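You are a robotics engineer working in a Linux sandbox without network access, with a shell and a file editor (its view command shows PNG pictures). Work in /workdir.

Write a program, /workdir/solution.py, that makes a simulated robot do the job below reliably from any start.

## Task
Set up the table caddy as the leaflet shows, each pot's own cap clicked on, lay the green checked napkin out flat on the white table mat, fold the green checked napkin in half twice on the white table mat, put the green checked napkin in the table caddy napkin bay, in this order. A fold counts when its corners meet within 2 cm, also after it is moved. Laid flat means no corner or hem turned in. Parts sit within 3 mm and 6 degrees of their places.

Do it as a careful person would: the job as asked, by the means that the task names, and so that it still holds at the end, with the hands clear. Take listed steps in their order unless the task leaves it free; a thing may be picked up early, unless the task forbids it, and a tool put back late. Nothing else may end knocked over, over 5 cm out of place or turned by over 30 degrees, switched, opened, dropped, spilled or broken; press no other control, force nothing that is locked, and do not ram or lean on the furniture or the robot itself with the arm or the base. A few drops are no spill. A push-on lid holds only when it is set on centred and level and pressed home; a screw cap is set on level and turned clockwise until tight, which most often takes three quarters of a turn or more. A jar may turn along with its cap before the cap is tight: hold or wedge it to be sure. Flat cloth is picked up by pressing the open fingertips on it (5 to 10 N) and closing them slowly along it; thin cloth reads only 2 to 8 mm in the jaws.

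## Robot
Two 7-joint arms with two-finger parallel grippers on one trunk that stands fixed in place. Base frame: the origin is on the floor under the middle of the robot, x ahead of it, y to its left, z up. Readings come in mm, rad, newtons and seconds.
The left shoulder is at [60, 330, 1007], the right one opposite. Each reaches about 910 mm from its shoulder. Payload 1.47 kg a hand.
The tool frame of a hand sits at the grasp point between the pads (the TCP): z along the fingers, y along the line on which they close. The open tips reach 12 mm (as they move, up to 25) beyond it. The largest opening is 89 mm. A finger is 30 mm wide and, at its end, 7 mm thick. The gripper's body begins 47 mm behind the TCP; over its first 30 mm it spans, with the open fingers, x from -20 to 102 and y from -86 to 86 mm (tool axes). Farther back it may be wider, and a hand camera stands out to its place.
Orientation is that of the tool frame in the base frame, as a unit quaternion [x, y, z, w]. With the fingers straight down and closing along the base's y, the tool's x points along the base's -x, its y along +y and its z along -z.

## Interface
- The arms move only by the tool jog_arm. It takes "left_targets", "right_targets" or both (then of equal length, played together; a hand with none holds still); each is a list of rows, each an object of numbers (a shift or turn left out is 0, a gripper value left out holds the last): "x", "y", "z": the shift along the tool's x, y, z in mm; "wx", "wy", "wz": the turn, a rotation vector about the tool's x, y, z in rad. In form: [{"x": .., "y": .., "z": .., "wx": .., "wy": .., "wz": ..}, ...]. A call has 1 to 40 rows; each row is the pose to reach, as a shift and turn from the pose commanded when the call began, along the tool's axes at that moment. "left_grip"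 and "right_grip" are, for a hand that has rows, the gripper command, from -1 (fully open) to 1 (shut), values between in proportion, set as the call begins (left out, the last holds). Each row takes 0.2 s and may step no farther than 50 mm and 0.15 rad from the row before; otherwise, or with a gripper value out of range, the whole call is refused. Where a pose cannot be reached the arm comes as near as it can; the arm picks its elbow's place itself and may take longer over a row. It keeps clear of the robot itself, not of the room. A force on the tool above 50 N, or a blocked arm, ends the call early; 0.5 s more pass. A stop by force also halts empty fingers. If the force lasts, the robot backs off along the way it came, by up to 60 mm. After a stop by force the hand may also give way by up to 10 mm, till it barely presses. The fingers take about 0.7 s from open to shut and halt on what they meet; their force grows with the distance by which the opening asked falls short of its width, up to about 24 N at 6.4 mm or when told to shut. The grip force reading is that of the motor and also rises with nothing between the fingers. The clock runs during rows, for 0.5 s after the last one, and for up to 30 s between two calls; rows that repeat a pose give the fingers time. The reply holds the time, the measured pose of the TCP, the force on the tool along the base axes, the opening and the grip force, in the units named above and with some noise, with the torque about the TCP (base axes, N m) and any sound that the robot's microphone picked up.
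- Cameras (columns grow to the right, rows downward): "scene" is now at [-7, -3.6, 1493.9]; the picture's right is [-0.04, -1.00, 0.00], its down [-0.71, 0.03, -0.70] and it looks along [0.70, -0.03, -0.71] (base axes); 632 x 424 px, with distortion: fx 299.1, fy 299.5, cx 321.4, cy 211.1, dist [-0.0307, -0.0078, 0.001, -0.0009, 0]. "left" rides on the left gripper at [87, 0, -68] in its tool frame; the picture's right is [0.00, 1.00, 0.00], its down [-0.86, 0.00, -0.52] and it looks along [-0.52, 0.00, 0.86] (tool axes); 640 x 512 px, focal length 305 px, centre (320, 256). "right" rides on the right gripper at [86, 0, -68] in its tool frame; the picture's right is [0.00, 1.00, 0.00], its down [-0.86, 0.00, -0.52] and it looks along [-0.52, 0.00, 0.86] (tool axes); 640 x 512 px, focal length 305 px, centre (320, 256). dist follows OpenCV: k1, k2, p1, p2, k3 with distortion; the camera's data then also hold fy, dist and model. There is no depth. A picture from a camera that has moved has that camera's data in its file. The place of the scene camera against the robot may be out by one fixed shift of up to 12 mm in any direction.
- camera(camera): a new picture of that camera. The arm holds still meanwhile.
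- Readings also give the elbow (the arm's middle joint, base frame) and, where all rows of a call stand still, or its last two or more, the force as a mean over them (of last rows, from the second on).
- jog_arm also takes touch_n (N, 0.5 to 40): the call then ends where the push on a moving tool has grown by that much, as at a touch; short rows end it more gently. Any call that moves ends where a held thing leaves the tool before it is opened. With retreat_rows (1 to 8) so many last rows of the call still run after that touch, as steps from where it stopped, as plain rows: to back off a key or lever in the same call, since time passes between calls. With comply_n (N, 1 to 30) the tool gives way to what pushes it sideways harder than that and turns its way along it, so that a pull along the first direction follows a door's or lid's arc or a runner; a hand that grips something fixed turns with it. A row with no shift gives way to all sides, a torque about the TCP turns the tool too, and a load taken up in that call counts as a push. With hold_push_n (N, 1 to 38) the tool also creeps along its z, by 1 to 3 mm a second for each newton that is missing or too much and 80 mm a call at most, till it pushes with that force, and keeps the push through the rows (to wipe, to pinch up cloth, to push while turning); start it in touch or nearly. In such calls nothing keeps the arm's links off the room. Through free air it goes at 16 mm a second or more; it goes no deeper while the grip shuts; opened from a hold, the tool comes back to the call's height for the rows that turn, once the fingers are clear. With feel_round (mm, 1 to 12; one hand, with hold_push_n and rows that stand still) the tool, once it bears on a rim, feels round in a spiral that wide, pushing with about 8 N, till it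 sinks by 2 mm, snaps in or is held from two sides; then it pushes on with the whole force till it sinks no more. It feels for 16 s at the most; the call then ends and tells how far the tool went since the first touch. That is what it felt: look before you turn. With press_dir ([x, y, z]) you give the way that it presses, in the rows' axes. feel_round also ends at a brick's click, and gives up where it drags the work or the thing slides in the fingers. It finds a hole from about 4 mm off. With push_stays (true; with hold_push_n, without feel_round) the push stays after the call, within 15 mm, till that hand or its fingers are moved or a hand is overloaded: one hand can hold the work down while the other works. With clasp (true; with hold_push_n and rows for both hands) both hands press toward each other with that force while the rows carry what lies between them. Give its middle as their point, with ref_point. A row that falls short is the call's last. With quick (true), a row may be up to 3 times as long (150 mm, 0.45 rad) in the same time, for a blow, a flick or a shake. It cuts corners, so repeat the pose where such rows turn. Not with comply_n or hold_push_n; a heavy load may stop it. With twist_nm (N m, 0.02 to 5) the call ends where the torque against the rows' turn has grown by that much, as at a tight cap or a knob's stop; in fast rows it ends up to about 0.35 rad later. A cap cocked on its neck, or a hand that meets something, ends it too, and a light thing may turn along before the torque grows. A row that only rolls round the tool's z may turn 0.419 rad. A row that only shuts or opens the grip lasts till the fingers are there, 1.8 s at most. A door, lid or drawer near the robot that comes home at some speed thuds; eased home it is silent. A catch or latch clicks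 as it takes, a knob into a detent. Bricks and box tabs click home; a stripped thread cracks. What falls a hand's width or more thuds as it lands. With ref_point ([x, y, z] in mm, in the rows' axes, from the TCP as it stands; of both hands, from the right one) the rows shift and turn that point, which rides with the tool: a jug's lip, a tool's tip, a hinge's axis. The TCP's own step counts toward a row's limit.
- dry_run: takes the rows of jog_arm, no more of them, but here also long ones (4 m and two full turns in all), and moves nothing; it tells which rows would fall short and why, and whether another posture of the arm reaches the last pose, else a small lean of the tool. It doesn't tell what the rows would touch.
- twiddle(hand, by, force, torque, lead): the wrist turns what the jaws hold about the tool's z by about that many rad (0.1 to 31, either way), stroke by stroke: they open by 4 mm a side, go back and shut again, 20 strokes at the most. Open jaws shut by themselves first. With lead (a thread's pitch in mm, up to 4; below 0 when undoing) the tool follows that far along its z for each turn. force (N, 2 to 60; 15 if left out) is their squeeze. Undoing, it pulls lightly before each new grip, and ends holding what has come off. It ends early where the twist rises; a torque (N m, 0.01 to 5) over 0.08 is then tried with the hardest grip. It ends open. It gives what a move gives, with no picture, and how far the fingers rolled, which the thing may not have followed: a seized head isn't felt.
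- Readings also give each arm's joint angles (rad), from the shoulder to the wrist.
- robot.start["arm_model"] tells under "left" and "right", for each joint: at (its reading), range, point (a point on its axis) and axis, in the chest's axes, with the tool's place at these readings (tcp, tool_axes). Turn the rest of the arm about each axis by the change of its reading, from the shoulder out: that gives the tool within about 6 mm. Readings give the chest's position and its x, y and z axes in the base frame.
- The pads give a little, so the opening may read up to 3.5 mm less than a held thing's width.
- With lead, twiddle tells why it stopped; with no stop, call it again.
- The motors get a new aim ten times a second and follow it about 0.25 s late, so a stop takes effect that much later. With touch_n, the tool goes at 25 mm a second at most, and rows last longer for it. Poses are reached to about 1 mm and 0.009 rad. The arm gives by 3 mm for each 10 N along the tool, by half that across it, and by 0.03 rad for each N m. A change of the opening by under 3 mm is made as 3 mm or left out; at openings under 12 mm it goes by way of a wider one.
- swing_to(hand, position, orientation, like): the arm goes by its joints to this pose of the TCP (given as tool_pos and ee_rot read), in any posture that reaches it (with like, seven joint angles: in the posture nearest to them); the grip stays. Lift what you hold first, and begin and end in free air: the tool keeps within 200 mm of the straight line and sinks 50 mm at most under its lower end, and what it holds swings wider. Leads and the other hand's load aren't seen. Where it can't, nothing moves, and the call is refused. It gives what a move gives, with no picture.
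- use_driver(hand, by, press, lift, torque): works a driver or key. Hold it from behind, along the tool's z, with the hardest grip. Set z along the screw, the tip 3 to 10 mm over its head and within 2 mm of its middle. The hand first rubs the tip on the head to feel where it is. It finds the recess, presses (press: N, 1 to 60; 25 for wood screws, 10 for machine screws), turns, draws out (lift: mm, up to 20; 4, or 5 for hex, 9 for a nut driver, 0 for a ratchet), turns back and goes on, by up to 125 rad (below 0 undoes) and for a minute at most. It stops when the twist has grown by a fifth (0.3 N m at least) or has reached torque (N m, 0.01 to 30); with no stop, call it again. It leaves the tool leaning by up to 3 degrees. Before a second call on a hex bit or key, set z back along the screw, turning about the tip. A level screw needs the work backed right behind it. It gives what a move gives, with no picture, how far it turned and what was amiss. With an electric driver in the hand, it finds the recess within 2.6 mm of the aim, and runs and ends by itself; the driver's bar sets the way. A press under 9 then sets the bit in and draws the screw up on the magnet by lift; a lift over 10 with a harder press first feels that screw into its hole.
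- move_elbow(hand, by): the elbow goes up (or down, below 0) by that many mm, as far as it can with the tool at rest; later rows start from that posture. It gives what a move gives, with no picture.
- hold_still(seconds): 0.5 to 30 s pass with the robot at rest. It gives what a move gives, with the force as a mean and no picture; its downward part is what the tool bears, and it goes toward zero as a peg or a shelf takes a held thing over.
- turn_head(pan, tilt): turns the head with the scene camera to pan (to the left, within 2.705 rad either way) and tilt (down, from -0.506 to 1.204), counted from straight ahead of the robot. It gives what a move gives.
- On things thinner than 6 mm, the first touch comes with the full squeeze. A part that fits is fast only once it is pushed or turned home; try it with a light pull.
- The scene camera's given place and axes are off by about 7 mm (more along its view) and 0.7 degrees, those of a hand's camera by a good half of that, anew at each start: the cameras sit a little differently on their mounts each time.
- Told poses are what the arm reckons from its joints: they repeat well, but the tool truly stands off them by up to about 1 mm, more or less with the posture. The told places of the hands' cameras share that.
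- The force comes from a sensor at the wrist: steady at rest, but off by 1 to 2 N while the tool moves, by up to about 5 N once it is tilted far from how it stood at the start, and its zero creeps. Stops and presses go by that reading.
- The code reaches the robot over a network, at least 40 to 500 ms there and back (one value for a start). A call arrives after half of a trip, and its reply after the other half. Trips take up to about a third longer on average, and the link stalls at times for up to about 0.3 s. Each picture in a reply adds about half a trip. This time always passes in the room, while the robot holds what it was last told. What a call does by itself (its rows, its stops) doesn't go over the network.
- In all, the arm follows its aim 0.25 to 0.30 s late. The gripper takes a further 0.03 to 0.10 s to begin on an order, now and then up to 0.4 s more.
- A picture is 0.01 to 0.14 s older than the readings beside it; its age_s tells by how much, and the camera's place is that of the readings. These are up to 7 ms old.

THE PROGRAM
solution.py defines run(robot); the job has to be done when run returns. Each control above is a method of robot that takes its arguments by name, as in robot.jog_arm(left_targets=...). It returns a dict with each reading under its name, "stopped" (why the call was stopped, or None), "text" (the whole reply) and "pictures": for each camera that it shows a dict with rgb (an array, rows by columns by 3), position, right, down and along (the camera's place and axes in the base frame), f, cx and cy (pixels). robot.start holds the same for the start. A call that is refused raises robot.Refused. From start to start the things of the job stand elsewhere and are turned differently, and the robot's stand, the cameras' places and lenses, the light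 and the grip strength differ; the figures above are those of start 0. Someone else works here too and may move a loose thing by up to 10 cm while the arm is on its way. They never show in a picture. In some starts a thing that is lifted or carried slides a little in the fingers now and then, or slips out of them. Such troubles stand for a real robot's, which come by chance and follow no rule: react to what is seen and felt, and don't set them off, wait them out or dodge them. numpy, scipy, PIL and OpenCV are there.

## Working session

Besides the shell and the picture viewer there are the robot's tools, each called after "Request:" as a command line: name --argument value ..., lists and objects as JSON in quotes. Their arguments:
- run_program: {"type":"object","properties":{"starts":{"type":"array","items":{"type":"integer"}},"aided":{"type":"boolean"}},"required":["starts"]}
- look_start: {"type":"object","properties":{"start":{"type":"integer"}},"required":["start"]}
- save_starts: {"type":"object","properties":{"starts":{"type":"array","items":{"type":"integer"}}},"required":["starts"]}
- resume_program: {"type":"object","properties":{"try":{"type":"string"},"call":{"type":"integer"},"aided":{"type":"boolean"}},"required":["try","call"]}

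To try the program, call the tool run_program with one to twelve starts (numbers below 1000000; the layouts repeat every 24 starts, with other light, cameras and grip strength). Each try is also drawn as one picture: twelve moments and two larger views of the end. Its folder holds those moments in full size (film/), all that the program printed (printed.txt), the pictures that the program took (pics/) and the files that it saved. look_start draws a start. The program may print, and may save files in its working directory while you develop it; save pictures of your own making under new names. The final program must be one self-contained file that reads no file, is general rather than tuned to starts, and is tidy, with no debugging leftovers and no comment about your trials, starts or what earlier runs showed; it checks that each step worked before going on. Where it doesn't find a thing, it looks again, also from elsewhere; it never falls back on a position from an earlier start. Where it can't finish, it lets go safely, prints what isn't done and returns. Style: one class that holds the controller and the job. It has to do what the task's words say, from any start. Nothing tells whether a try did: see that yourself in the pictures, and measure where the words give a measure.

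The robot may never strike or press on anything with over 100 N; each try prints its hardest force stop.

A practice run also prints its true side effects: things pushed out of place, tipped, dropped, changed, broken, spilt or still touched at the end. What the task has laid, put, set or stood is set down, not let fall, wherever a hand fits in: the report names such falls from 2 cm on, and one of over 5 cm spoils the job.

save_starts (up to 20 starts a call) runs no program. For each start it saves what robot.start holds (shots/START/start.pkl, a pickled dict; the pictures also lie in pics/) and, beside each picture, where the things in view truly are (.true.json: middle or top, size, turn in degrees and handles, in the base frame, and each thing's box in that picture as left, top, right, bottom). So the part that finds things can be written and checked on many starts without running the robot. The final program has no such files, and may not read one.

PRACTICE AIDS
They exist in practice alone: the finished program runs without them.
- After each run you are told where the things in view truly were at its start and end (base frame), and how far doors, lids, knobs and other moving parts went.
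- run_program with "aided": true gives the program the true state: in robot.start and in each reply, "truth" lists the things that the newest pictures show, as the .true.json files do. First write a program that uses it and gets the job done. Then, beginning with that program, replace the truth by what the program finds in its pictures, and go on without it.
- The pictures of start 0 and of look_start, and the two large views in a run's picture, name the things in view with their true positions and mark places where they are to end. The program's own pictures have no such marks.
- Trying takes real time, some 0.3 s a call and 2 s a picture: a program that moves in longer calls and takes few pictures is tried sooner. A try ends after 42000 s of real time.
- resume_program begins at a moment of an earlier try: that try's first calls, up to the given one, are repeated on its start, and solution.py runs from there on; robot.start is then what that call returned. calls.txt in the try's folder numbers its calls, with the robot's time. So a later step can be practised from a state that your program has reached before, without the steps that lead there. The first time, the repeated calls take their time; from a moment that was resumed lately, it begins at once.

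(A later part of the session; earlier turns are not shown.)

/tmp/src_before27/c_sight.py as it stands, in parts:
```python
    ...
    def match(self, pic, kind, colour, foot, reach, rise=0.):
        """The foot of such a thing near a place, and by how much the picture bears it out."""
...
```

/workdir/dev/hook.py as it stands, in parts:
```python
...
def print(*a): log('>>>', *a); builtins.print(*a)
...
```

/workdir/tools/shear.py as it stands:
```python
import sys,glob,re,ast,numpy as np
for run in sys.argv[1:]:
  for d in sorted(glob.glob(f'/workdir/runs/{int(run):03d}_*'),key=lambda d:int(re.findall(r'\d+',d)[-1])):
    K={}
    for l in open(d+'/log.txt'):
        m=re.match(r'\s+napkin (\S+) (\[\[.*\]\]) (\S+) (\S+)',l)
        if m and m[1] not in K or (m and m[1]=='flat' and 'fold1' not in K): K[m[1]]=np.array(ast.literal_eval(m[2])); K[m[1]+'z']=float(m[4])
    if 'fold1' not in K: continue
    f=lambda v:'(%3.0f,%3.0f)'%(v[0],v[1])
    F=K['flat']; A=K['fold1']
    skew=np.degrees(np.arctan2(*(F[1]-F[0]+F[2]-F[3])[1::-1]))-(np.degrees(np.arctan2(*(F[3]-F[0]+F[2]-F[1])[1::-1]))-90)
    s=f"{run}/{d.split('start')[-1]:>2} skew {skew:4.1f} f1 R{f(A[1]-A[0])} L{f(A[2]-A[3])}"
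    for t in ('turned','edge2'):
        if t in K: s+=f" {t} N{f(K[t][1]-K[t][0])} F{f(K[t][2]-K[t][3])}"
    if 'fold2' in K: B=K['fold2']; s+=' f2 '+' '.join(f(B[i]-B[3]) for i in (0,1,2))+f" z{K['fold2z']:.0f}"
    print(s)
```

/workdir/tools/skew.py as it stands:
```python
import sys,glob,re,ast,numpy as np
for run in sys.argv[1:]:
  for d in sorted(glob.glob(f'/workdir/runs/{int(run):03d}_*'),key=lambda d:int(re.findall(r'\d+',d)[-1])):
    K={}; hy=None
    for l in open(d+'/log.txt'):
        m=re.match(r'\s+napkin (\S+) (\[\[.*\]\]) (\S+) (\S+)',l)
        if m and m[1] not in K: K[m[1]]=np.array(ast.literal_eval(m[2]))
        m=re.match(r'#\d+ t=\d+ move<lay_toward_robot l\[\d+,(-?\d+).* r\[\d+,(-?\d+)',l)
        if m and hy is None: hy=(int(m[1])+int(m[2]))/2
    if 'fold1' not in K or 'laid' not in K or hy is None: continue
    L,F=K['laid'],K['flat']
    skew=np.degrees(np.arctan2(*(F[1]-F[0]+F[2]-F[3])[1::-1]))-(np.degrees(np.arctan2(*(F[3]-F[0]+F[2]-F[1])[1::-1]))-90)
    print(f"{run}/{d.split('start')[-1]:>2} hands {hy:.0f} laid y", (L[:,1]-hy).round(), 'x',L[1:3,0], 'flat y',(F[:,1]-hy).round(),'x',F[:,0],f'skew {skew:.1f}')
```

Request:
run_program --starts '[72,73,74,75,76,77,78,79,80,81,82,83]' --aided true

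```text
start 72: the program ran to its end; ended at 364 s after 161 calls; force stops 0; side effects: none; picture: runs/032_start72/film.png
truly, at the start (base frame, mm): wooden table caddy middle [688.0, -230.0, 756.0], turned -96.0 degrees; salt cellar middle [579.0, -414.0, 778.0], turned 173.0 degrees; pepper pot middle [648.0, -422.0, 778.0], turned 173.0 degrees; toothpick pot middle [718.0, -430.0, 778.0], turned 173.0 degrees; white pot cap middle [640.0, -492.0, 755.0], turned 173.0 degrees; red pot cap middle [709.0, -500.0, 755.0], turned 173.0 degrees; green pot cap middle [570.0, -484.0, 755.0], turned 173.0 degrees; green checked napkin middle [688.0, 350.0, 759.0], its own corners [[692.0, 364.0, 741.0], [604.0, 409.0, 741.0], [657.0, 300.0, 741.0], [834.0, 322.0, 741.0]], 25% lying open; white table mat top [735.0, 79.0, 740.0], turned -90.0 degrees; table caddy napkin bay top [721.0, -233.0, 746.0], turned -96.0 degrees; little grey board middle [644.0, -457.0, 744.0], turned -97.0 degrees
truly, at the end (base frame, mm): wooden table caddy middle [688.0, -230.0, 756.0], turned -96.0 degrees; salt cellar middle [579.0, -414.0, 778.0], turned 173.0 degrees; pepper pot middle [648.0, -422.0, 778.0], turned 173.0 degrees; toothpick pot middle [718.0, -430.0, 778.0], turned 173.0 degrees; white pot cap middle [640.0, -492.0, 755.0], turned 173.0 degrees; red pot cap middle [709.0, -500.0, 755.0], turned 173.0 degrees; green pot cap middle [570.0, -484.0, 755.0], turned 173.0 degrees; green checked napkin middle [699.0, -211.0, 760.0], its own corners [[759.0, -168.0, 747.0], [764.0, -161.0, 747.0], [639.0, -90.0, 741.0], [626.0, -85.0, 784.0]], 28% lying open; white table mat top [735.0, 79.0, 740.0], turned -90.0 degrees; table caddy napkin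 bay top [721.0, -233.0, 746.0], turned -96.0 degrees; little grey board middle [644.0, -457.0, 744.0], turned -97.0 degrees; table caddy leaflet middle [1026.0, -142.0, 873.0], turned -98.0 degrees
CRASH should')
RuntimeError: the napkin does not lie as it should

start 73: the program ran to its end; ended at 198 s after 97 calls; force stops 0; side effects: none; picture: runs/032_start73/film.png
truly, at the start (base frame, mm): wooden table caddy middle [696.0, -240.0, 756.0], turned -78.0 degrees; salt cellar middle [605.0, -418.0, 778.0], turned 180.0 degrees; pepper pot middle [675.0, -418.0, 778.0], turned 180.0 degrees; toothpick pot middle [745.0, -418.0, 778.0], turned 180.0 degrees; white pot cap middle [675.0, -488.0, 755.0], turned 180.0 degrees; red pot cap middle [745.0, -488.0, 755.0], turned 180.0 degrees; green pot cap middle [605.0, -488.0, 755.0], turned 180.0 degrees; green checked napkin middle [688.0, 350.0, 759.0], its own corners [[692.0, 364.0, 741.0], [604.0, 409.0, 741.0], [657.0, 300.0, 741.0], [834.0, 322.0, 741.0]], 25% lying open; white table mat top [735.0, 79.0, 740.0], turned -90.0 degrees; table caddy napkin bay top [728.0, -233.0, 746.0], turned -78.0 degrees
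truly, at the end (base frame, mm): wooden table caddy middle [696.0, -240.0, 756.0], turned -78.0 degrees; salt cellar middle [605.0, -418.0, 778.0], turned 180.0 degrees; pepper pot middle [675.0, -418.0, 778.0], turned 180.0 degrees; toothpick pot middle [745.0, -418.0, 778.0], turned 180.0 degrees; white pot cap middle [675.0, -488.0, 755.0], turned 180.0 degrees; red pot cap middle [745.0, -488.0, 755.0], turned 180.0 degrees; green pot cap middle [605.0, -488.0, 755.0], turned 180.0 degrees; green checked napkin middle [717.0, 81.0, 741.0], its own corners [[551.0, -86.0, 741.0], [870.0, -67.0, 741.0], [884.0, 247.0, 743.0], [547.0, 247.0, 741.0]], 99% lying open; white table mat top [735.0, 79.0, 740.0], turned -90.0 degrees; table caddy napkin bay top [728.0, -233.0, 746.0], turned -78.0 degrees
Trouble: a move was stopped: stopped in row 9 (right hand): the held thing left the tool; the commanded pose is now the measured one
Trouble: the napkin does not lie as it should
Trouble: the napkin does not lie as it should
CRASH     raise RuntimeError('giving up')
RuntimeError: giving up

start 74: the program ran to its end; ended at 376 s after 161 calls; force stops 0; side effects: none; picture: runs/032_start74/film.png
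truly, at the start (base frame, mm): wooden table caddy middle [729.0, -226.0, 756.0], turned -98.0 degrees; salt cellar middle [620.0, -430.0, 778.0], turned -173.0 degrees; pepper pot middle [689.0, -422.0, 778.0], turned -173.0 degrees; toothpick pot middle [759.0, -414.0, 778.0], turned -173.0 degrees; white pot cap middle [697.0, -491.0, 755.0], turned -173.0 degrees; red pot cap middle [767.0, -483.0, 755.0], turned -173.0 degrees; green pot cap middle [628.0, -499.0, 755.0], turned -173.0 degrees; green checked napkin middle [688.0, 350.0, 759.0], its own corners [[692.0, 364.0, 741.0], [604.0, 409.0, 741.0], [657.0, 300.0, 741.0], [834.0, 322.0, 741.0]], 25% lying open; white table mat top [735.0, 79.0, 740.0], turned -90.0 degrees; table caddy napkin bay top [762.0, -231.0, 746.0], turned -98.0 degrees
truly, at the end (base frame, mm): wooden table caddy middle [729.0, -226.0, 756.0], turned -98.0 degrees; salt cellar middle [620.0, -430.0, 778.0], turned -173.0 degrees; pepper pot middle [689.0, -422.0, 778.0], turned -173.0 degrees; toothpick pot middle [759.0, -414.0, 778.0], turned -173.0 degrees; white pot cap middle [697.0, -491.0, 755.0], turned -173.0 degrees; red pot cap middle [767.0, -483.0, 755.0], turned -173.0 degrees; green pot cap middle [628.0, -499.0, 755.0], turned -173.0 degrees; green checked napkin middle [768.0, -239.0, 752.0], its own corners [[807.0, -152.0, 747.0], [819.0, -142.0, 754.0], [793.0, -133.0, 766.0], [755.0, -134.0, 765.0]], 26% lying open; white table mat top [735.0, 79.0, 740.0], turned -90.0 degrees; table caddy napkin bay top [762.0, -231.0, 746.0], turned -98.0 degrees; little grey board middle [693.0, -457.0, 744.0], turned -83.0 degrees
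CRASH de its bay')
RuntimeError: the napkin is not inside its bay

start 75: the program ran to its end; ended at 326 s after 138 calls; force stops 0; side effects: none; picture: runs/032_start75/film.png
truly, at the start (base frame, mm): wooden table caddy middle [700.0, -219.0, 756.0], turned -100.0 degrees; salt cellar middle [574.0, -427.0, 778.0], turned -173.0 degrees; pepper pot middle [644.0, -418.0, 778.0], turned -173.0 degrees; toothpick pot middle [713.0, -410.0, 778.0], turned -173.0 degrees; white pot cap middle [652.0, -488.0, 755.0], turned -173.0 degrees; red pot cap middle [722.0, -479.0, 755.0], turned -173.0 degrees; green pot cap middle [583.0, -496.0, 755.0], turned -173.0 degrees; green checked napkin middle [688.0, 350.0, 759.0], its own corners [[692.0, 364.0, 741.0], [604.0, 409.0, 741.0], [657.0, 300.0, 741.0], [834.0, 322.0, 741.0]], 25% lying open; white table mat top [735.0, 79.0, 740.0], turned -90.0 degrees; table caddy napkin bay top [733.0, -225.0, 746.0], turned -100.0 degrees
truly, at the end (base frame, mm): wooden table caddy middle [700.0, -219.0, 756.0], turned -100.0 degrees; salt cellar middle [574.0, -427.0, 778.0], turned -173.0 degrees; pepper pot middle [644.0, -418.0, 778.0], turned -173.0 degrees; toothpick pot middle [713.0, -410.0, 778.0], turned -173.0 degrees; white pot cap middle [652.0, -488.0, 755.0], turned -173.0 degrees; green pot cap middle [583.0, -496.0, 755.0], turned -173.0 degrees; green checked napkin middle [644.0, 13.0, 751.0], its own corners [[723.0, 76.0, 742.0], [723.0, 84.0, 741.0], [711.0, -48.0, 751.0], [672.0, -78.0, 741.0]], 29% lying open; white table mat top [735.0, 79.0, 740.0], turned -90.0 degrees; table caddy napkin bay top [733.0, -225.0, 746.0], turned -100.0 degrees
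CRASH should')
RuntimeError: the napkin does not lie as it should

start 76: the program ran to its end; ended at 310 s after 138 calls; force stops 0; side effects: none; picture: runs/032_start76/film.png
truly, at the start (base frame, mm): wooden table caddy middle [713.0, -215.0, 756.0], turned -83.0 degrees; salt cellar middle [606.0, -400.0, 778.0], turned 166.0 degrees; pepper pot middle [673.0, -417.0, 778.0], turned 166.0 degrees; toothpick pot middle [741.0, -434.0, 778.0], turned 166.0 degrees; white pot cap middle [656.0, -485.0, 755.0], turned 166.0 degrees; red pot cap middle [724.0, -502.0, 755.0], turned 166.0 degrees; green pot cap middle [589.0, -468.0, 755.0], turned 166.0 degrees; green checked napkin middle [688.0, 350.0, 759.0], its own corners [[692.0, 364.0, 741.0], [604.0, 409.0, 741.0], [657.0, 300.0, 741.0], [834.0, 322.0, 741.0]], 25% lying open; white table mat top [735.0, 79.0, 740.0], turned -90.0 degrees; table caddy napkin bay top [746.0, -210.0, 746.0], turned -83.0 degrees
truly, at the end (base frame, mm): wooden table caddy middle [713.0, -215.0, 756.0], turned -83.0 degrees; salt cellar middle [606.0, -400.0, 778.0], turned 166.0 degrees; pepper pot middle [673.0, -417.0, 778.0], turned 166.0 degrees; toothpick pot middle [741.0, -434.0, 778.0], turned 166.0 degrees; white pot cap middle [656.0, -485.0, 755.0], turned 166.0 degrees; green pot cap middle [589.0, -468.0, 755.0], turned 166.0 degrees; green checked napkin middle [644.0, 7.0, 756.0], its own corners [[713.0, 70.0, 741.0], [722.0, 26.0, 741.0], [688.0, 33.0, 741.0], [668.0, -51.0, 740.0]], 21% lying open; white table mat top [735.0, 79.0, 740.0], turned -90.0 degrees; table caddy napkin bay top [746.0, -210.0, 746.0], turned -83.0 degrees
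CRASH should')
RuntimeError: the napkin does not lie as it should

start 77: the program ran to its end; ended at 345 s after 158 calls; force stops 0; side effects: none; picture: runs/032_start77/film.png
truly, at the start (base frame, mm): wooden table caddy middle [733.0, -250.0, 756.0], turned -91.0 degrees; salt cellar middle [605.0, -418.0, 778.0], turned 180.0 degrees; pepper pot middle [675.0, -418.0, 778.0], turned 180.0 degrees; toothpick pot middle [745.0, -418.0, 778.0], turned 180.0 degrees; white pot cap middle [675.0, -488.0, 755.0], turned 180.0 degrees; red pot cap middle [745.0, -488.0, 755.0], turned 180.0 degrees; green pot cap middle [605.0, -488.0, 755.0], turned 180.0 degrees; green checked napkin middle [688.0, 350.0, 759.0], its own corners [[692.0, 364.0, 741.0], [604.0, 409.0, 741.0], [657.0, 300.0, 741.0], [834.0, 322.0, 741.0]], 25% lying open; white table mat top [735.0, 79.0, 740.0], turned -90.0 degrees; table caddy napkin bay top [766.0, -250.0, 746.0], turned -91.0 degrees
truly, at the end (base frame, mm): wooden table caddy middle [733.0, -250.0, 756.0], turned -91.0 degrees; salt cellar middle [605.0, -418.0, 778.0], turned 180.0 degrees; pepper pot middle [675.0, -418.0, 778.0], turned 180.0 degrees; toothpick pot middle [745.0, -418.0, 778.0], turned 180.0 degrees; white pot cap middle [675.0, -488.0, 755.0], turned 180.0 degrees; red pot cap middle [745.0, -488.0, 755.0], turned 180.0 degrees; green pot cap middle [605.0, -488.0, 755.0], turned 180.0 degrees; green checked napkin middle [775.0, -253.0, 755.0], its own corners [[789.0, -163.0, 747.0], [817.0, -162.0, 748.0], [812.0, -161.0, 749.0], [766.0, -166.0, 769.0]], 23% lying open; white table mat top [735.0, 79.0, 740.0], turned -90.0 degrees; table caddy napkin bay top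 [766.0, -250.0, 746.0], turned -91.0 degrees; little grey board middle [675.0, -453.0, 744.0], turned -90.0 degrees
CRASH de its bay')
RuntimeError: the napkin is not inside its bay

start 78: the program ran to its end; ended at 356 s after 158 calls; force stops 0; side effects: none; picture: runs/032_start78/film.png
truly, at the start (base frame, mm): wooden table caddy middle [692.0, -217.0, 756.0], turned -82.0 degrees; salt cellar middle [600.0, -424.0, 778.0], turned -178.0 degrees; pepper pot middle [670.0, -422.0, 778.0], turned -178.0 degrees; toothpick pot middle [740.0, -420.0, 778.0], turned -178.0 degrees; white pot cap middle [672.0, -492.0, 755.0], turned -178.0 degrees; red pot cap middle [742.0, -490.0, 755.0], turned -178.0 degrees; green pot cap middle [602.0, -494.0, 755.0], turned -178.0 degrees; green checked napkin middle [688.0, 350.0, 759.0], its own corners [[692.0, 364.0, 741.0], [604.0, 409.0, 741.0], [657.0, 300.0, 741.0], [834.0, 322.0, 741.0]], 25% lying open; white table mat top [735.0, 79.0, 740.0], turned -90.0 degrees; table caddy napkin bay top [725.0, -213.0, 746.0], turned -82.0 degrees
truly, at the end (base frame, mm): wooden table caddy middle [692.0, -217.0, 756.0], turned -82.0 degrees; salt cellar middle [600.0, -424.0, 778.0], turned -178.0 degrees; pepper pot middle [670.0, -422.0, 778.0], turned -178.0 degrees; toothpick pot middle [740.0, -420.0, 778.0], turned -178.0 degrees; white pot cap middle [672.0, -492.0, 755.0], turned -178.0 degrees; red pot cap middle [742.0, -490.0, 755.0], turned -178.0 degrees; green pot cap middle [602.0, -494.0, 755.0], turned -178.0 degrees; green checked napkin middle [733.0, -210.0, 749.0], its own corners [[769.0, -110.0, 749.0], [778.0, -113.0, 752.0], [767.0, -104.0, 761.0], [756.0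, -129.0, 776.0]], 27% lying open; white table mat top [735.0, 79.0, 740.0], turned -90.0 degrees; table caddy napkin bay top [725.0, -213.0, 746.0], turned -82.0 degrees; little grey board middle [671.0, -457.0, 744.0], turned -88.0 degrees; table caddy leaflet middle [1018.0, -93.0, 873.0], turned -97.0 degrees
CRASH de its bay')
RuntimeError: the napkin is not inside its bay

start 79: the program ran to its end; ended at 277 s after 124 calls; force stops 0; side effects: none; picture: runs/032_start79/film.png
truly, at the start (base frame, mm): wooden table caddy middle [702.0, -218.0, 756.0], turned -71.0 degrees; salt cellar middle [603.0, -422.0, 778.0], turned -176.0 degrees; pepper pot middle [673.0, -418.0, 778.0], turned -176.0 degrees; toothpick pot middle [743.0, -413.0, 778.0], turned -176.0 degrees; white pot cap middle [678.0, -487.0, 755.0], turned -176.0 degrees; red pot cap middle [748.0, -483.0, 755.0], turned -176.0 degrees; green pot cap middle [608.0, -492.0, 755.0], turned -176.0 degrees; green checked napkin middle [688.0, 350.0, 759.0], its own corners [[692.0, 364.0, 741.0], [604.0, 409.0, 741.0], [657.0, 300.0, 741.0], [834.0, 322.0, 741.0]], 25% lying open; white table mat top [735.0, 79.0, 740.0], turned -90.0 degrees; table caddy napkin bay top [733.0, -208.0, 746.0], turned -71.0 degrees
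truly, at the end (base frame, mm): wooden table caddy middle [702.0, -218.0, 756.0], turned -71.0 degrees; salt cellar middle [603.0, -422.0, 778.0], turned -176.0 degrees; pepper pot middle [673.0, -418.0, 778.0], turned -176.0 degrees; toothpick pot middle [743.0, -413.0, 778.0], turned -176.0 degrees; white pot cap middle [678.0, -487.0, 755.0], turned -176.0 degrees; red pot cap middle [748.0, -483.0, 755.0], turned -176.0 degrees; green pot cap middle [608.0, -492.0, 755.0], turned -176.0 degrees; green checked napkin middle [690.0, -2.0, 757.0], its own corners [[736.0, -27.0, 741.0], [604.0, 105.0, 751.0], [694.0, -47.0, 741.0], [785.0, 6.0, 741.0]], 28% lying open; white table mat top [735.0, 79.0, 740.0], turned -90.0 degrees; table caddy napkin bay top [733.0, -208.0, 746.0], turned -71.0 degrees; little grey board middle [675.0, -452.0, 744.0], turned -86.0 degrees
Trouble: the napkin is not in the fingers
Trouble: the napkin would not open
Trouble: a move was stopped: stopped in row 17 (left hand): the held thing left the tool; the commanded pose is now the measured one
CRASH     raise RuntimeError('giving up')
RuntimeError: giving up

start 80: the program ran to its end; ended at 375 s after 158 calls; force stops 0; side effects: none; picture: runs/032_start80/film.png
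truly, at the start (base frame, mm): wooden table caddy middle [725.0, -229.0, 756.0], turned -82.0 degrees; salt cellar middle [621.0, -428.0, 778.0], turned -172.0 degrees; pepper pot middle [691.0, -419.0, 778.0], turned -172.0 degrees; toothpick pot middle [760.0, -409.0, 778.0], turned -172.0 degrees; white pot cap middle [700.0, -488.0, 755.0], turned -172.0 degrees; red pot cap middle [770.0, -478.0, 755.0], turned -172.0 degrees; green pot cap middle [631.0, -498.0, 755.0], turned -172.0 degrees; green checked napkin middle [688.0, 350.0, 759.0], its own corners [[692.0, 364.0, 741.0], [604.0, 409.0, 741.0], [657.0, 300.0, 741.0], [834.0, 322.0, 741.0]], 25% lying open; white table mat top [735.0, 79.0, 740.0], turned -90.0 degrees; table caddy napkin bay top [758.0, -224.0, 746.0], turned -82.0 degrees
truly, at the end (base frame, mm): wooden table caddy middle [725.0, -229.0, 756.0], turned -82.0 degrees; salt cellar middle [621.0, -428.0, 778.0], turned -172.0 degrees; pepper pot middle [691.0, -419.0, 778.0], turned -172.0 degrees; toothpick pot middle [760.0, -409.0, 778.0], turned -172.0 degrees; white pot cap middle [700.0, -488.0, 755.0], turned -172.0 degrees; red pot cap middle [770.0, -478.0, 755.0], turned -172.0 degrees; green pot cap middle [631.0, -498.0, 755.0], turned -172.0 degrees; green checked napkin middle [757.0, -239.0, 752.0], its own corners [[802.0, -147.0, 747.0], [795.0, -139.0, 749.0], [780.0, -131.0, 747.0], [755.0, -167.0, 783.0]], 24% lying open; white table mat top [735.0, 79.0, 740.0], turned -90.0 degrees; table caddy napkin bay top [758.0, -224.0, 746.0], turned -82.0 degrees; little grey board middle [696.0, -453.0, 744.0], turned -82.0 degrees
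CRASH de its bay')
RuntimeError: the napkin is not inside its bay

start 81: the program ran to its end; ended at 301 s after 138 calls; force stops 0; side effects: none; picture: runs/032_start81/film.png
truly, at the start (base frame, mm): wooden table caddy middle [723.0, -243.0, 756.0], turned -93.0 degrees; salt cellar middle [581.0, -423.0, 778.0], turned 180.0 degrees; pepper pot middle [651.0, -423.0, 778.0], turned 180.0 degrees; toothpick pot middle [721.0, -423.0, 778.0], turned 180.0 degrees; white pot cap middle [650.0, -493.0, 755.0], turned 180.0 degrees; red pot cap middle [720.0, -493.0, 755.0], turned 180.0 degrees; green pot cap middle [580.0, -493.0, 755.0], turned 180.0 degrees; green checked napkin middle [688.0, 350.0, 759.0], its own corners [[692.0, 364.0, 741.0], [604.0, 409.0, 741.0], [657.0, 300.0, 741.0], [834.0, 322.0, 741.0]], 25% lying open; white table mat top [735.0, 79.0, 740.0], turned -90.0 degrees; table caddy napkin bay top [756.0, -245.0, 746.0], turned -93.0 degrees; little grey board middle [651.0, -458.0, 744.0], turned -90.0 degrees
truly, at the end (base frame, mm): wooden table caddy middle [723.0, -243.0, 756.0], turned -93.0 degrees; salt cellar middle [581.0, -423.0, 778.0], turned 180.0 degrees; pepper pot middle [651.0, -423.0, 778.0], turned 180.0 degrees; toothpick pot middle [721.0, -423.0, 778.0], turned 180.0 degrees; white pot cap middle [650.0, -493.0, 755.0], turned 180.0 degrees; red pot cap middle [720.0, -493.0, 755.0], turned 180.0 degrees; green pot cap middle [580.0, -493.0, 755.0], turned 180.0 degrees; green checked napkin middle [636.0, 19.0, 749.0], its own corners [[735.0, 38.0, 759.0], [731.0, 45.0, 744.0], [727.0, 38.0, 741.0], [696.0, -1.0, 741.0]], 24% lying open; white table mat top [735.0, 79.0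, 740.0], turned -90.0 degrees; table caddy napkin bay top [756.0, -245.0, 746.0], turned -93.0 degrees
CRASH should')
RuntimeError: the napkin does not lie as it should

start 82: the program ran to its end; ended at 308 s after 144 calls; force stops 0; side effects: none; picture: runs/032_start82/film.png
truly, at the start (base frame, mm): wooden table caddy middle [707.0, -222.0, 756.0], turned -91.0 degrees; salt cellar middle [612.0, -418.0, 778.0], turned 177.0 degrees; pepper pot middle [682.0, -421.0, 778.0], turned 177.0 degrees; toothpick pot middle [752.0, -425.0, 778.0], turned 177.0 degrees; white pot cap middle [679.0, -491.0, 755.0], turned 177.0 degrees; red pot cap middle [749.0, -495.0, 755.0], turned 177.0 degrees; green pot cap middle [609.0, -488.0, 755.0], turned 177.0 degrees; green checked napkin middle [688.0, 350.0, 759.0], its own corners [[692.0, 364.0, 741.0], [604.0, 409.0, 741.0], [657.0, 300.0, 741.0], [834.0, 322.0, 741.0]], 25% lying open; white table mat top [735.0, 79.0, 740.0], turned -90.0 degrees; table caddy napkin bay top [740.0, -222.0, 746.0], turned -91.0 degrees
truly, at the end (base frame, mm): wooden table caddy middle [707.0, -222.0, 756.0], turned -91.0 degrees; salt cellar middle [612.0, -418.0, 778.0], turned 177.0 degrees; pepper pot middle [682.0, -421.0, 778.0], turned 177.0 degrees; toothpick pot middle [752.0, -425.0, 778.0], turned 177.0 degrees; white pot cap middle [679.0, -491.0, 755.0], turned 177.0 degrees; green pot cap middle [609.0, -488.0, 755.0], turned 177.0 degrees; green checked napkin middle [636.0, 23.0, 747.0], its own corners [[732.0, 59.0, 742.0], [742.0, 48.0, 742.0], [742.0, 48.0, 741.0], [678.0, 19.0, 740.0]], 24% lying open; white table mat top [735.0, 79.0, 740.0], turned -90.0 degrees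; table caddy napkin bay top [740.0, -222.0, 746.0], turned -91.0 degrees
CRASH should')
RuntimeError: the napkin does not lie as it should

start 83: the program ran to its end; ended at 321 s after 145 calls; force stops 0; side effects: none; picture: runs/032_start83/film.png
truly, at the start (base frame, mm): wooden table caddy middle [711.0, -233.0, 756.0], turned -84.0 degrees; salt cellar middle [590.0, -408.0, 778.0], turned 171.0 degrees; pepper pot middle [659.0, -419.0, 778.0], turned 171.0 degrees; toothpick pot middle [728.0, -429.0, 778.0], turned 171.0 degrees; white pot cap middle [649.0, -488.0, 755.0], turned 171.0 degrees; red pot cap middle [718.0, -498.0, 755.0], turned 171.0 degrees; green pot cap middle [579.0, -478.0, 755.0], turned 171.0 degrees; green checked napkin middle [688.0, 350.0, 759.0], its own corners [[692.0, 364.0, 741.0], [604.0, 409.0, 741.0], [657.0, 300.0, 741.0], [834.0, 322.0, 741.0]], 25% lying open; white table mat top [735.0, 79.0, 740.0], turned -90.0 degrees; table caddy napkin bay top [744.0, -229.0, 746.0], turned -84.0 degrees
truly, at the end (base frame, mm): wooden table caddy middle [711.0, -233.0, 756.0], turned -84.0 degrees; salt cellar middle [590.0, -408.0, 778.0], turned 171.0 degrees; pepper pot middle [659.0, -419.0, 778.0], turned 171.0 degrees; toothpick pot middle [728.0, -429.0, 778.0], turned 171.0 degrees; white pot cap middle [649.0, -488.0, 755.0], turned 171.0 degrees; green pot cap middle [579.0, -478.0, 755.0], turned 171.0 degrees; green checked napkin middle [548.0, 2.0, 743.0], its own corners [[647.0, 9.0, 744.0], [655.0, 20.0, 741.0], [662.0, 8.0, 741.0], [635.0, -10.0, 741.0]], 25% lying open; white table mat top [735.0, 79.0, 740.0], turned -90.0 degrees; table caddy napkin bay top [744.0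, -229.0, 746.0], turned -84.0 degrees
CRASH should')
RuntimeError: the napkin does not lie as it should
```

```bash
cd /workdir; python3 tools/story.py 32; grep -H "CLAMP\|VAR" runs/032_*/log.txt | sed 's/runs.032_start//;s/.log.txt: *//' | awk '{k=substr($1,1,2); $1=""; a[k]=a[k] " |" $0} END {for (k in a) print k a[k]}' | sort; python3 tools/skew.py 32; python3 tools/shear.py 32
```

```text
72 k420 s309 laid08=85 flat09=329 fold110=5 fold213=17 fold220=51 fold224=47 end30=162 DONE
73 k405 [SLIP #29 carry_cloth] k378 s308 laid09=85 flat10=313 [SHAPE #67] s291 laid12=90 flat13=314 [SHAPE #96]
74 k397 s307 laid08=85 flat09=329 fold110=7 fold213=11 fold220=72 fold225=86 end30=65 DONE
75 k409 s310 laid08=86 flat09=327 fold110=6 fold213=7 fold220=62 fold224=170
76 k347 s299 laid08=81 flat09=323 fold110=6 fold213=7 fold220=66 fold224=129
77 k397 s305 laid08=84 flat09=325 fold110=7 fold213=9 fold220=58 fold224=45 end29=55 DONE
78 k387 s308 laid08=84 flat09=329 fold110=8 fold213=22 fold220=81 fold224=51 end29=36 DONE
79 k329 k331 k331 k331 k492 [EMPTY #59 pinch] k331 k329 k330 [NOOPEN #81] k301 k311 k334 k318 [SLIP #124 trail]
80 k400 s306 laid08=86 flat09=326 fold110=8 fold213=7 fold220=73 fold224=72 end29=62 DONE
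81 k386 s305 laid08=85 flat09=328 fold110=6 fold213=15 fold220=41 fold224=58
82 k317 k374 s304 laid09=80 flat10=327 fold111=3 fold214=8 fold221=69 fold225=70
83 k394 s311 laid08=85 flat09=330 fold110=8 fold213=10 fold220=45 fold224=36 DONE
72 | 7 20.0 0 2.5 16.0 | 2.8 | 3.7 | 9.7 | 9.2
73 | 8 23.0 0 2.5 4.0
74 | 2 23.0 0 0.5 4.0 | 2.7 | 11.8 | 12.5 | 5.7
75 | 10 20.0 1 2.5 4.0 | 2.7 | 3.5
76 | 5 23.0 1 0.5 16.0 | 2.3 | 2.7
77 | 1 20.0 0 0.5 16.0 | 2.9 | 3.2 | 2.9
78 | 7 20.0 0 2.5 16.0 | 2.3 | 2.3 | 2.3
79 | 4 20.0 1 0.5 4.0
80 | 8 23.0 0 2.5 4.0 | 2.4 | 3.2 | 3.2
81 | 5 23.0 1 0.5 16.0 | 2.9 | 2.9
82 | 10 20.0 1 2.5 4.0 | 2.3 | 3.2
83 | 1 20.0 0 0.5 16.0 | 2.7 | 5.2
32/72 hands 88 laid y [-168. -191.  140.  152.] x [773. 785.] flat y [-156. -156.  173.  174.] x [557. 887. 886. 548.] skew -1.0
32/74 hands 90 laid y [-170. -191.  138.  150.] x [774. 783.] flat y [-164. -171.  158.  165.] x [555. 887. 888. 552.] skew -1.4
32/75 hands 94 laid y [-172. -188.  140.  152.] x [776. 786.] flat y [-166. -168.  160.  164.] x [554. 886. 886. 549.] skew -0.9
32/76 hands 94 laid y [-169. -157.  167.  142.] x [774. 756.] flat y [-154. -154.  169.  171.] x [556. 890. 889. 555.] skew -0.3
32/77 hands 88 laid y [-170. -184.  142.  150.] x [779. 783.] flat y [-156. -152.  172.  174.] x [554. 888. 882. 547.] skew -0.9
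32/78 hands 92 laid y [-169. -170.  160.  133.] x [781. 761.] flat y [-147. -157.  173.  182.] x [555. 888. 889. 555.] skew -1.5
32/80 hands 90 laid y [-173. -185.  141.  149.] x [781. 786.] flat y [-168. -169.  157.  162.] x [556. 884. 884. 547.] skew -1.3
32/81 hands 87 laid y [-170. -187.  141.  152.] x [779. 786.] flat y [-155. -157.  171.  175.] x [554. 887. 887. 551.] skew -0.8
32/82 hands 88 laid y [-170. -167.  127.  142.] x [773. 744.] flat y [-149. -161.  166.  178.] x [553. 887. 893. 560.] skew -0.9
32/83 hands 86 laid y [-176. -190.  140.  148.] x [778. 782.] flat y [-154. -154.  176.  178.] x [556. 886. 883. 548.] skew -1.1
32/72 skew -1.0 f1 R(  1, -5) L(  2, -2) turned N( -6, -1) F( -2, -2) edge2 N( -6, -1) F( -1, -2) f2 (-13,  1) (  3,  4) ( -2, -2) z754
32/74 skew -1.4 f1 R(  5, -5) L(  3, -1) turned N( -4, -4) F(  0, -4) edge2 N( -6, -5) F(  0, -4) f2 ( -5,  2) (  6,  4) (  0, -3) z754
32/75 skew -0.9 f1 R(  1, -4) L(  1, -2) turned N( -5, -1) F( -2, -1) edge2 N( -5, -1) F( -2, -1) f2 ( -6,  1) ( -3,  3) ( -2, -1) z753
32/76 skew -0.3 f1 R(  4,  2) L(  2,  6) turned N(  2, -4) F(  5, -3) edge2 N( -1, -4) F(  5, -3) f2 (  1,  2) (  1,  1) (  5, -3) z768
32/77 skew -0.9 f1 R(  6, -3) L(  2,  1) turned N( -3, -6) F(  1, -3) edge2 N( -3, -6) F(  1, -2) f2 ( -7,  0) ( -6, -2) (  1, -3) z754
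32/78 skew -1.5 f1 R(  3, -6) L(  0, -3) turned N( -6, -2) F( -3, -2) edge2 N( -5, -1) F( -3, -2) f2 (  1, 10) ( 13, 15) ( -2, -1) z761
32/80 skew -1.3 f1 R(  8, -1) L(  0,  0) turned N(  0, -8) F(  0, -1) edge2 N( -4, -7) F( -1, -1) f2 (  2,  3) (  7,  0) (  0,  0) z753
32/81 skew -0.8 f1 R(  3, -5) L(  1,  0) turned N( -6, -1) F(  1, -2) edge2 N( -5, -1) F(  1, -2) f2 ( -9, -5) (  5,  0) (  0, -2) z760
32/82 skew -0.9 f1 R(  3,  0) L(  0,  0) turned N( -3, -1) F( -1,  0) edge2 N( -3, -1) F( -1,  0) f2 (  0, -2) (  6,  3) ( -1, -1) z753
32/83 skew -1.1 f1 R(  8,  0) L( -1, -1) turned N( -5,  1) F( -1,  1) edge2 N( -3,  1) F( -2,  1) f2 ( -5,  3) (  2,  8) ( -1,  1) z755
```

```bash
cd /workdir && grep -h "napkin \(fold2\|edge\|hang\|s4\) " runs/032_start75/log.txt runs/032_start77/log.txt | head -14 | cut -c1-150; ls runs/032_start75/*.pkl | xargs -n1 basename | tr '\n' ' '; python3 tools/multi.py 32_start75 4 0.6 raw s0 s3 r3^ s4 hang^ edge^ fold2^ 'fold2$' 2>&1 | tail -3
```

```text
   napkin fold2 [[813.0, -23.0, 744.0], [816.0, -21.0, 744.0], [817.0, -25.0, 743.0], [819.0, -24.0, 741.0]] 0.26 753.0
   napkin edge [[686.0, 44.0, 744.0], [686.0, 48.0, 744.0], [691.0, 46.0, 743.0], [692.0, 49.0, 741.0]] 0.27 753.0
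   napkin s4 [[690.0, 48.0, 744.0], [689.0, 51.0, 744.0], [694.0, 50.0, 743.0], [694.0, 53.0, 741.0]] 0.24 785.0
   napkin hang [[630.0, 39.0, 750.0], [631.0, 42.0, 749.0], [629.0, 39.0, 741.0], [629.0, 30.0, 741.0]] 0.08 959.0
   napkin fold2 [[743.0, 43.0, 744.0], [740.0, 45.0, 741.0], [712.0, 20.0, 740.0], [687.0, 17.0, 742.0]] 0.25 762.0
   napkin edge [[666.0, 61.0, 743.0], [663.0, 65.0, 741.0], [648.0, 35.0, 741.0], [622.0, 29.0, 741.0]] 0.25 760.0
   napkin hang [[622.0, 67.0, 771.0], [617.0, 73.0, 767.0], [656.0, -20.0, 741.0], [606.0, -41.0, 741.0]] 0.12 947.0
   napkin fold2 [[723.0, 76.0, 742.0], [723.0, 84.0, 741.0], [711.0, -48.0, 751.0], [672.0, -78.0, 741.0]] 0.29 778.0
   napkin fold2 [[807.0, -33.0, 744.0], [808.0, -35.0, 743.0], [815.0, -36.0, 742.0], [814.0, -33.0, 741.0]] 0.26 754.0
   napkin edge [[685.0, 32.0, 744.0], [687.0, 31.0, 743.0], [692.0, 36.0, 742.0], [689.0, 37.0, 741.0]] 0.27 754.0
   napkin s4 [[687.0, 33.0, 744.0], [688.0, 32.0, 743.0], [692.0, 37.0, 742.0], [690.0, 38.0, 741.0]] 0.24 786.0
   napkin hang [[631.0, 25.0, 749.0], [630.0, 24.0, 747.0], [627.0, 30.0, 741.0], [624.0, 26.0, 741.0]] 0.08 962.0
   napkin fold2 [[747.0, 33.0, 747.0], [742.0, 38.0, 741.0], [721.0, 16.0, 741.0], [689.0, 28.0, 742.0]] 0.25 767.0
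   napkin edge [[678.0, 36.0, 749.0], [675.0, 42.0, 743.0], [657.0, 19.0, 741.0], [623.0, 33.0, 742.0]] 0.26 762.0
p01_survey.pkl p02_survey.pkl p03_survey.pkl p04_look_down.pkl p05_look_down.pkl p06_kite.pkl p07_mid.pkl p08_laid.pkl p09_flat.pkl p10_fold1.pkl p11_turned.pkl p12_edge2.pkl p13_fold2.pkl p14_edge.pkl p15_s0.pkl p16_s3.pkl p17_r3.pkl p18_s4.pkl p19_hang.pkl p20_fold2.pkl p21_edge.pkl p22_r3.pkl p23_hang.pkl p24_fold2.pkl     return _nx.concatenate(arrs, 0, dtype=dtype, casting=casting)
           ~~~~~~~~~~~~~~~^^^^^^^^^^^^^^^^^^^^^^^^^^^^^^^^^^^^^^^
ValueError: need at least one array to concatenate
```

View /workdir/view/a.png

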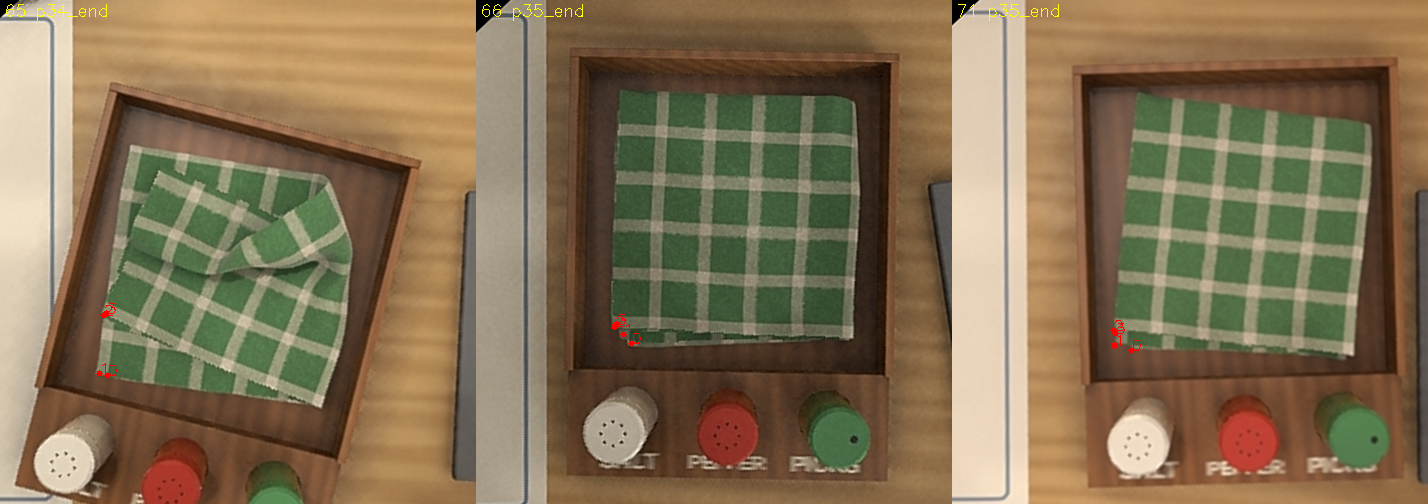

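```bash
cd /workdir && cat tools/multi.py | head -30; python3 tools/multi.py 032_start75 4 0.55 raw s0 s3 r3^ s4 hang^ 2>&1 | tail -3; cp view/a.png view/b.png;  python3 tools/multi.py 032_start7[57] 4 1.0 480,860,-150,190 edge^ p20 2>&1 | tail -3
```

```text
import sys,glob,pickle,cv2,numpy as np,re
sys.path.insert(0,'/workdir/tools')
from geo import *
# multi.py run cols scale mode idx...   (mode: raw | ortho) rows=idx, cols=starts
run=sys.argv[1]; cols=int(sys.argv[2]); sc=float(sys.argv[3]); mode=sys.argv[4]
a=run.split('_')
ds=sorted(glob.glob(f'/workdir/runs/{int(a[0]):03d}_*'),key=lambda d:int(re.findall(r'\d+',d)[-1]))
if len(a)>1: ds=[d for d in ds if d.split('start')[-1] in a[1:]]
ims=[]
for key in sys.argv[5:]:
  for d in ds:
    fs=sorted(glob.glob(d+'/p[0-9]*.pkl'),key=lambda f:int(re.findall(r'/p(\d+)',f)[-1]))
    if key.lstrip('-').isdigit(): sel=[fs[int(key)-(int(key)>0)]] if abs(int(key))<=len(fs) else []
    elif key.endswith('^'): sel=[f for f in fs if key[:-1] in f.split('/')[-1]][:1]
    elif key.endswith('$'): sel=[f for f in fs if key[:-1] in f.split('/')[-1]][-1:]
    else: sel=[f for f in fs if key in f.split('/')[-1]]
    for f in sel:
        D=pickle.load(open(f,'rb'))
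        if mode!='raw':
            box=(490,950,-130,450) if mode=='ortho' else tuple(map(int,mode.split(',')))
            c=ortho(D['pic'],*box,743,sc)[:,:,::-1].copy()
            for t in D.get('truth') or []:
                for i,q in enumerate(t.get('own_corners',[])):
                    uv=(int((box[3]-q[1])*sc),int((box[1]-q[0])*sc)); cv2.circle(c,uv,3,(0,0,255),-1); cv2.putText(c,str(i),uv,0,0.5,(0,0,255),1)
        else:
            im=D['pic']['rgb'][:,:,::-1]
            c=np.zeros((512,640,3),np.uint8); c[:im.shape[0],:im.shape[1]]=im
            c=cv2.resize(c,None,fx=sc,fy=sc,interpolation=cv2.INTER_CUBIC if sc>1 else cv2.INTER_AREA)
        cv2.putText(c,d.split('start')[-1]+' '+f.split('/')[-1][:-4],(4,16),0,0.55,(0,255,255),1); ims.append(c)
while len(ims)%cols: ims.append(ims[0]*0)
    return _nx.concatenate(arrs, 0, dtype=dtype, casting=casting)
           ~~~~~~~~~~~~~~~^^^^^^^^^^^^^^^^^^^^^^^^^^^^^^^^^^^^^^^
ValueError: need at least one array to concatenate
    return _nx.concatenate(arrs, 0, dtype=dtype, casting=casting)
           ~~~~~~~~~~~~~~~^^^^^^^^^^^^^^^^^^^^^^^^^^^^^^^^^^^^^^^
ValueError: need at least one array to concatenate
```

```bash
cd /workdir && python3 tools/multi.py 32_75 4 0.55 raw s0 s3 r3^ s4 && cp view/a.png view/b.png;  python3 tools/multi.py 32_75_77_80_83 4 1.1 480,800,-130,190 edge^ p20 && python3 - <<'E'
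import cv2,numpy as np
a=cv2.imread('view/a.png'); b=cv2.imread('view/b.png'); w=max(a.shape[1],b.shape[1])
p=lambda i:np.pad(i,((0,0),(0,w-i.shape[1]),(0,0)))
cv2.imwrite('view/a.png',np.vstack([p(b),p(a)]))
E
```

```text
(no output)
```

View /workdir/view/a.png

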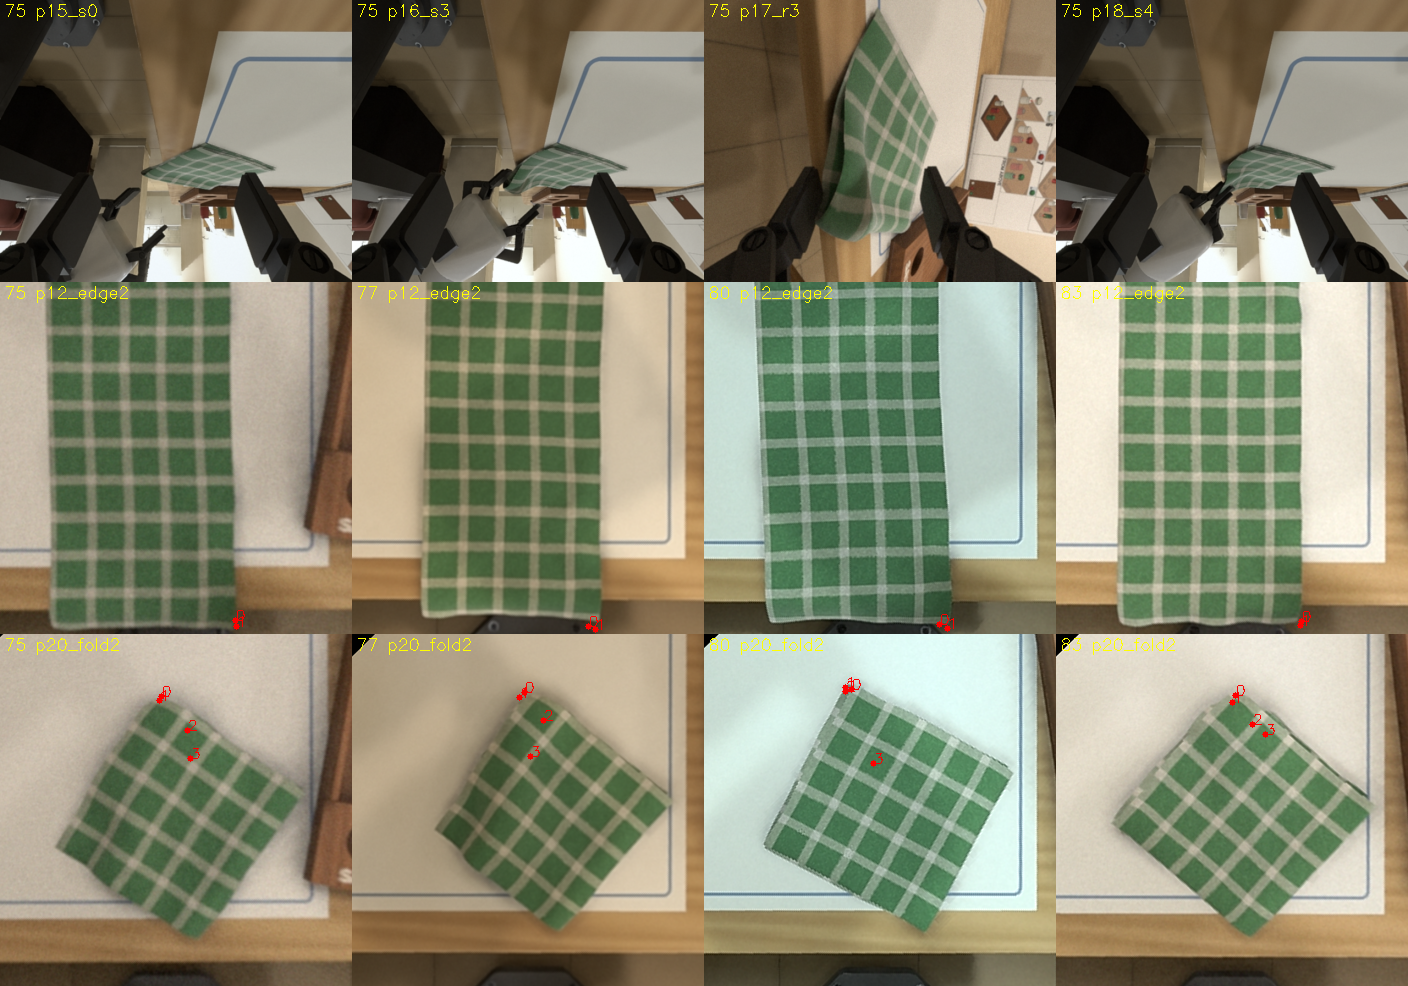

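```bash
cd /workdir && python3 tools/multi.py 32_72_74_75_76_77_78_80_81_83 9 0.62 460,880,-80,170 fold2^ _edge.pkl^; grep -h "drag r\|hover r" runs/032_start75/log.txt | tail -4 | cut -c1-150; for s in 72 74 75 76 77 78 80 81 82 83; do grep -h -A1 "napkin edge " runs/032_start$s/log.txt | sed -n 2p;  grep -h "napkin \(edge\|s4\|hang\) " runs/032_start$s/log.txt | head -3 | python3 -c "
import sys,re,ast,numpy as np
for l in sys.stdin:
    m=re.match(r'\s+napkin (\S+) (\[\[.*\]\])',l); K=np.array(ast.literal_eval(m[2])); print('   ',m[1],round(np.linalg.norm(K[:,None]-K[None],axis=2).max()),K[:,2].astype(int),end='')
print()"; done
```

```text
#98 t=242 move<hover r[743,101,763,-4,17,30] w=0.0 Fz=-0.6 e=-243
#101 t=250 move<drag r[544,57,747,90,1,20] w=0.0 Fz=25.1 e=-322
#116 t=291 move<hover r[604,44,756,-90,0,0] w=0.0 Fz=0.0 e=-93
#119 t=296 move<drag r[530,54,743,-90,0,0] w=0.0 Fz=6.0 e=-79
   CORNERS [[[553, 135], [465, -3]], [[692, 47], [603, -96]]]
    edge 16 [744 741 741 741]    s4 14 [743 741 741 741]    hang 16 [752 745 741 741]
   CORNERS [[[552, 138], [462, 9]], [[687, 48], [598, -90]]]
    edge 10 [743 742 741 741]    s4 10 [743 742 741 741]    hang 19 [751 746 744 742]
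   CORNERS [[[555, 141], [462, 11]], [[691, 43], [599, -90]]]
    edge 8 [744 744 743 741]    s4 7 [744 744 743 741]    hang 15 [750 749 741 741]
   CORNERS [[[539, 142], [462, 1]], [[684, 64], [607, -81]]]
    edge 7 [744 743 742 741]    s4 6 [744 743 742 741]    hang 16 [753 753 744 744]
   CORNERS [[[561, 132], [462, 9]], [[690, 31], [592, -99]]]
    edge 8 [744 743 742 741]    s4 7 [744 743 742 741]    hang 11 [749 747 741 741]
   CORNERS [[[523, 149], [477, -17]], [[690, 86], [624, -66]]]
    edge 22 [744 741 741 741]    s4 23 [744 741 741 741]    hang 19 [745 747 741 741]
   CORNERS [[[541, 140], [466, -12]], [[685, 59], [611, -87]]]
    edge 8 [746 742 742 741]    s4 7 [745 742 741 741]    hang 15 [747 743 745 744]
   CORNERS [[[560, 134], [463, 5]], [[692, 32], [597, -94]]]
    edge 15 [744 742 742 741]    s4 14 [744 742 742 741]    hang 22 [749 748 746 741]
   CORNERS [[[547, 138], [463, -7]], [[688, 50], [604, -91]]]
    edge 8 [744 743 741 741]    s4 8 [744 743 741 741]    hang 14 [746 744 744 742]
   CORNERS [[[569, 132], [464, 14]], [[688, 24], [584, -99]]]
    edge 10 [746 747 745 741]    s4 10 [746 747 744 741]    hang 10 [746 744 741 741]
```

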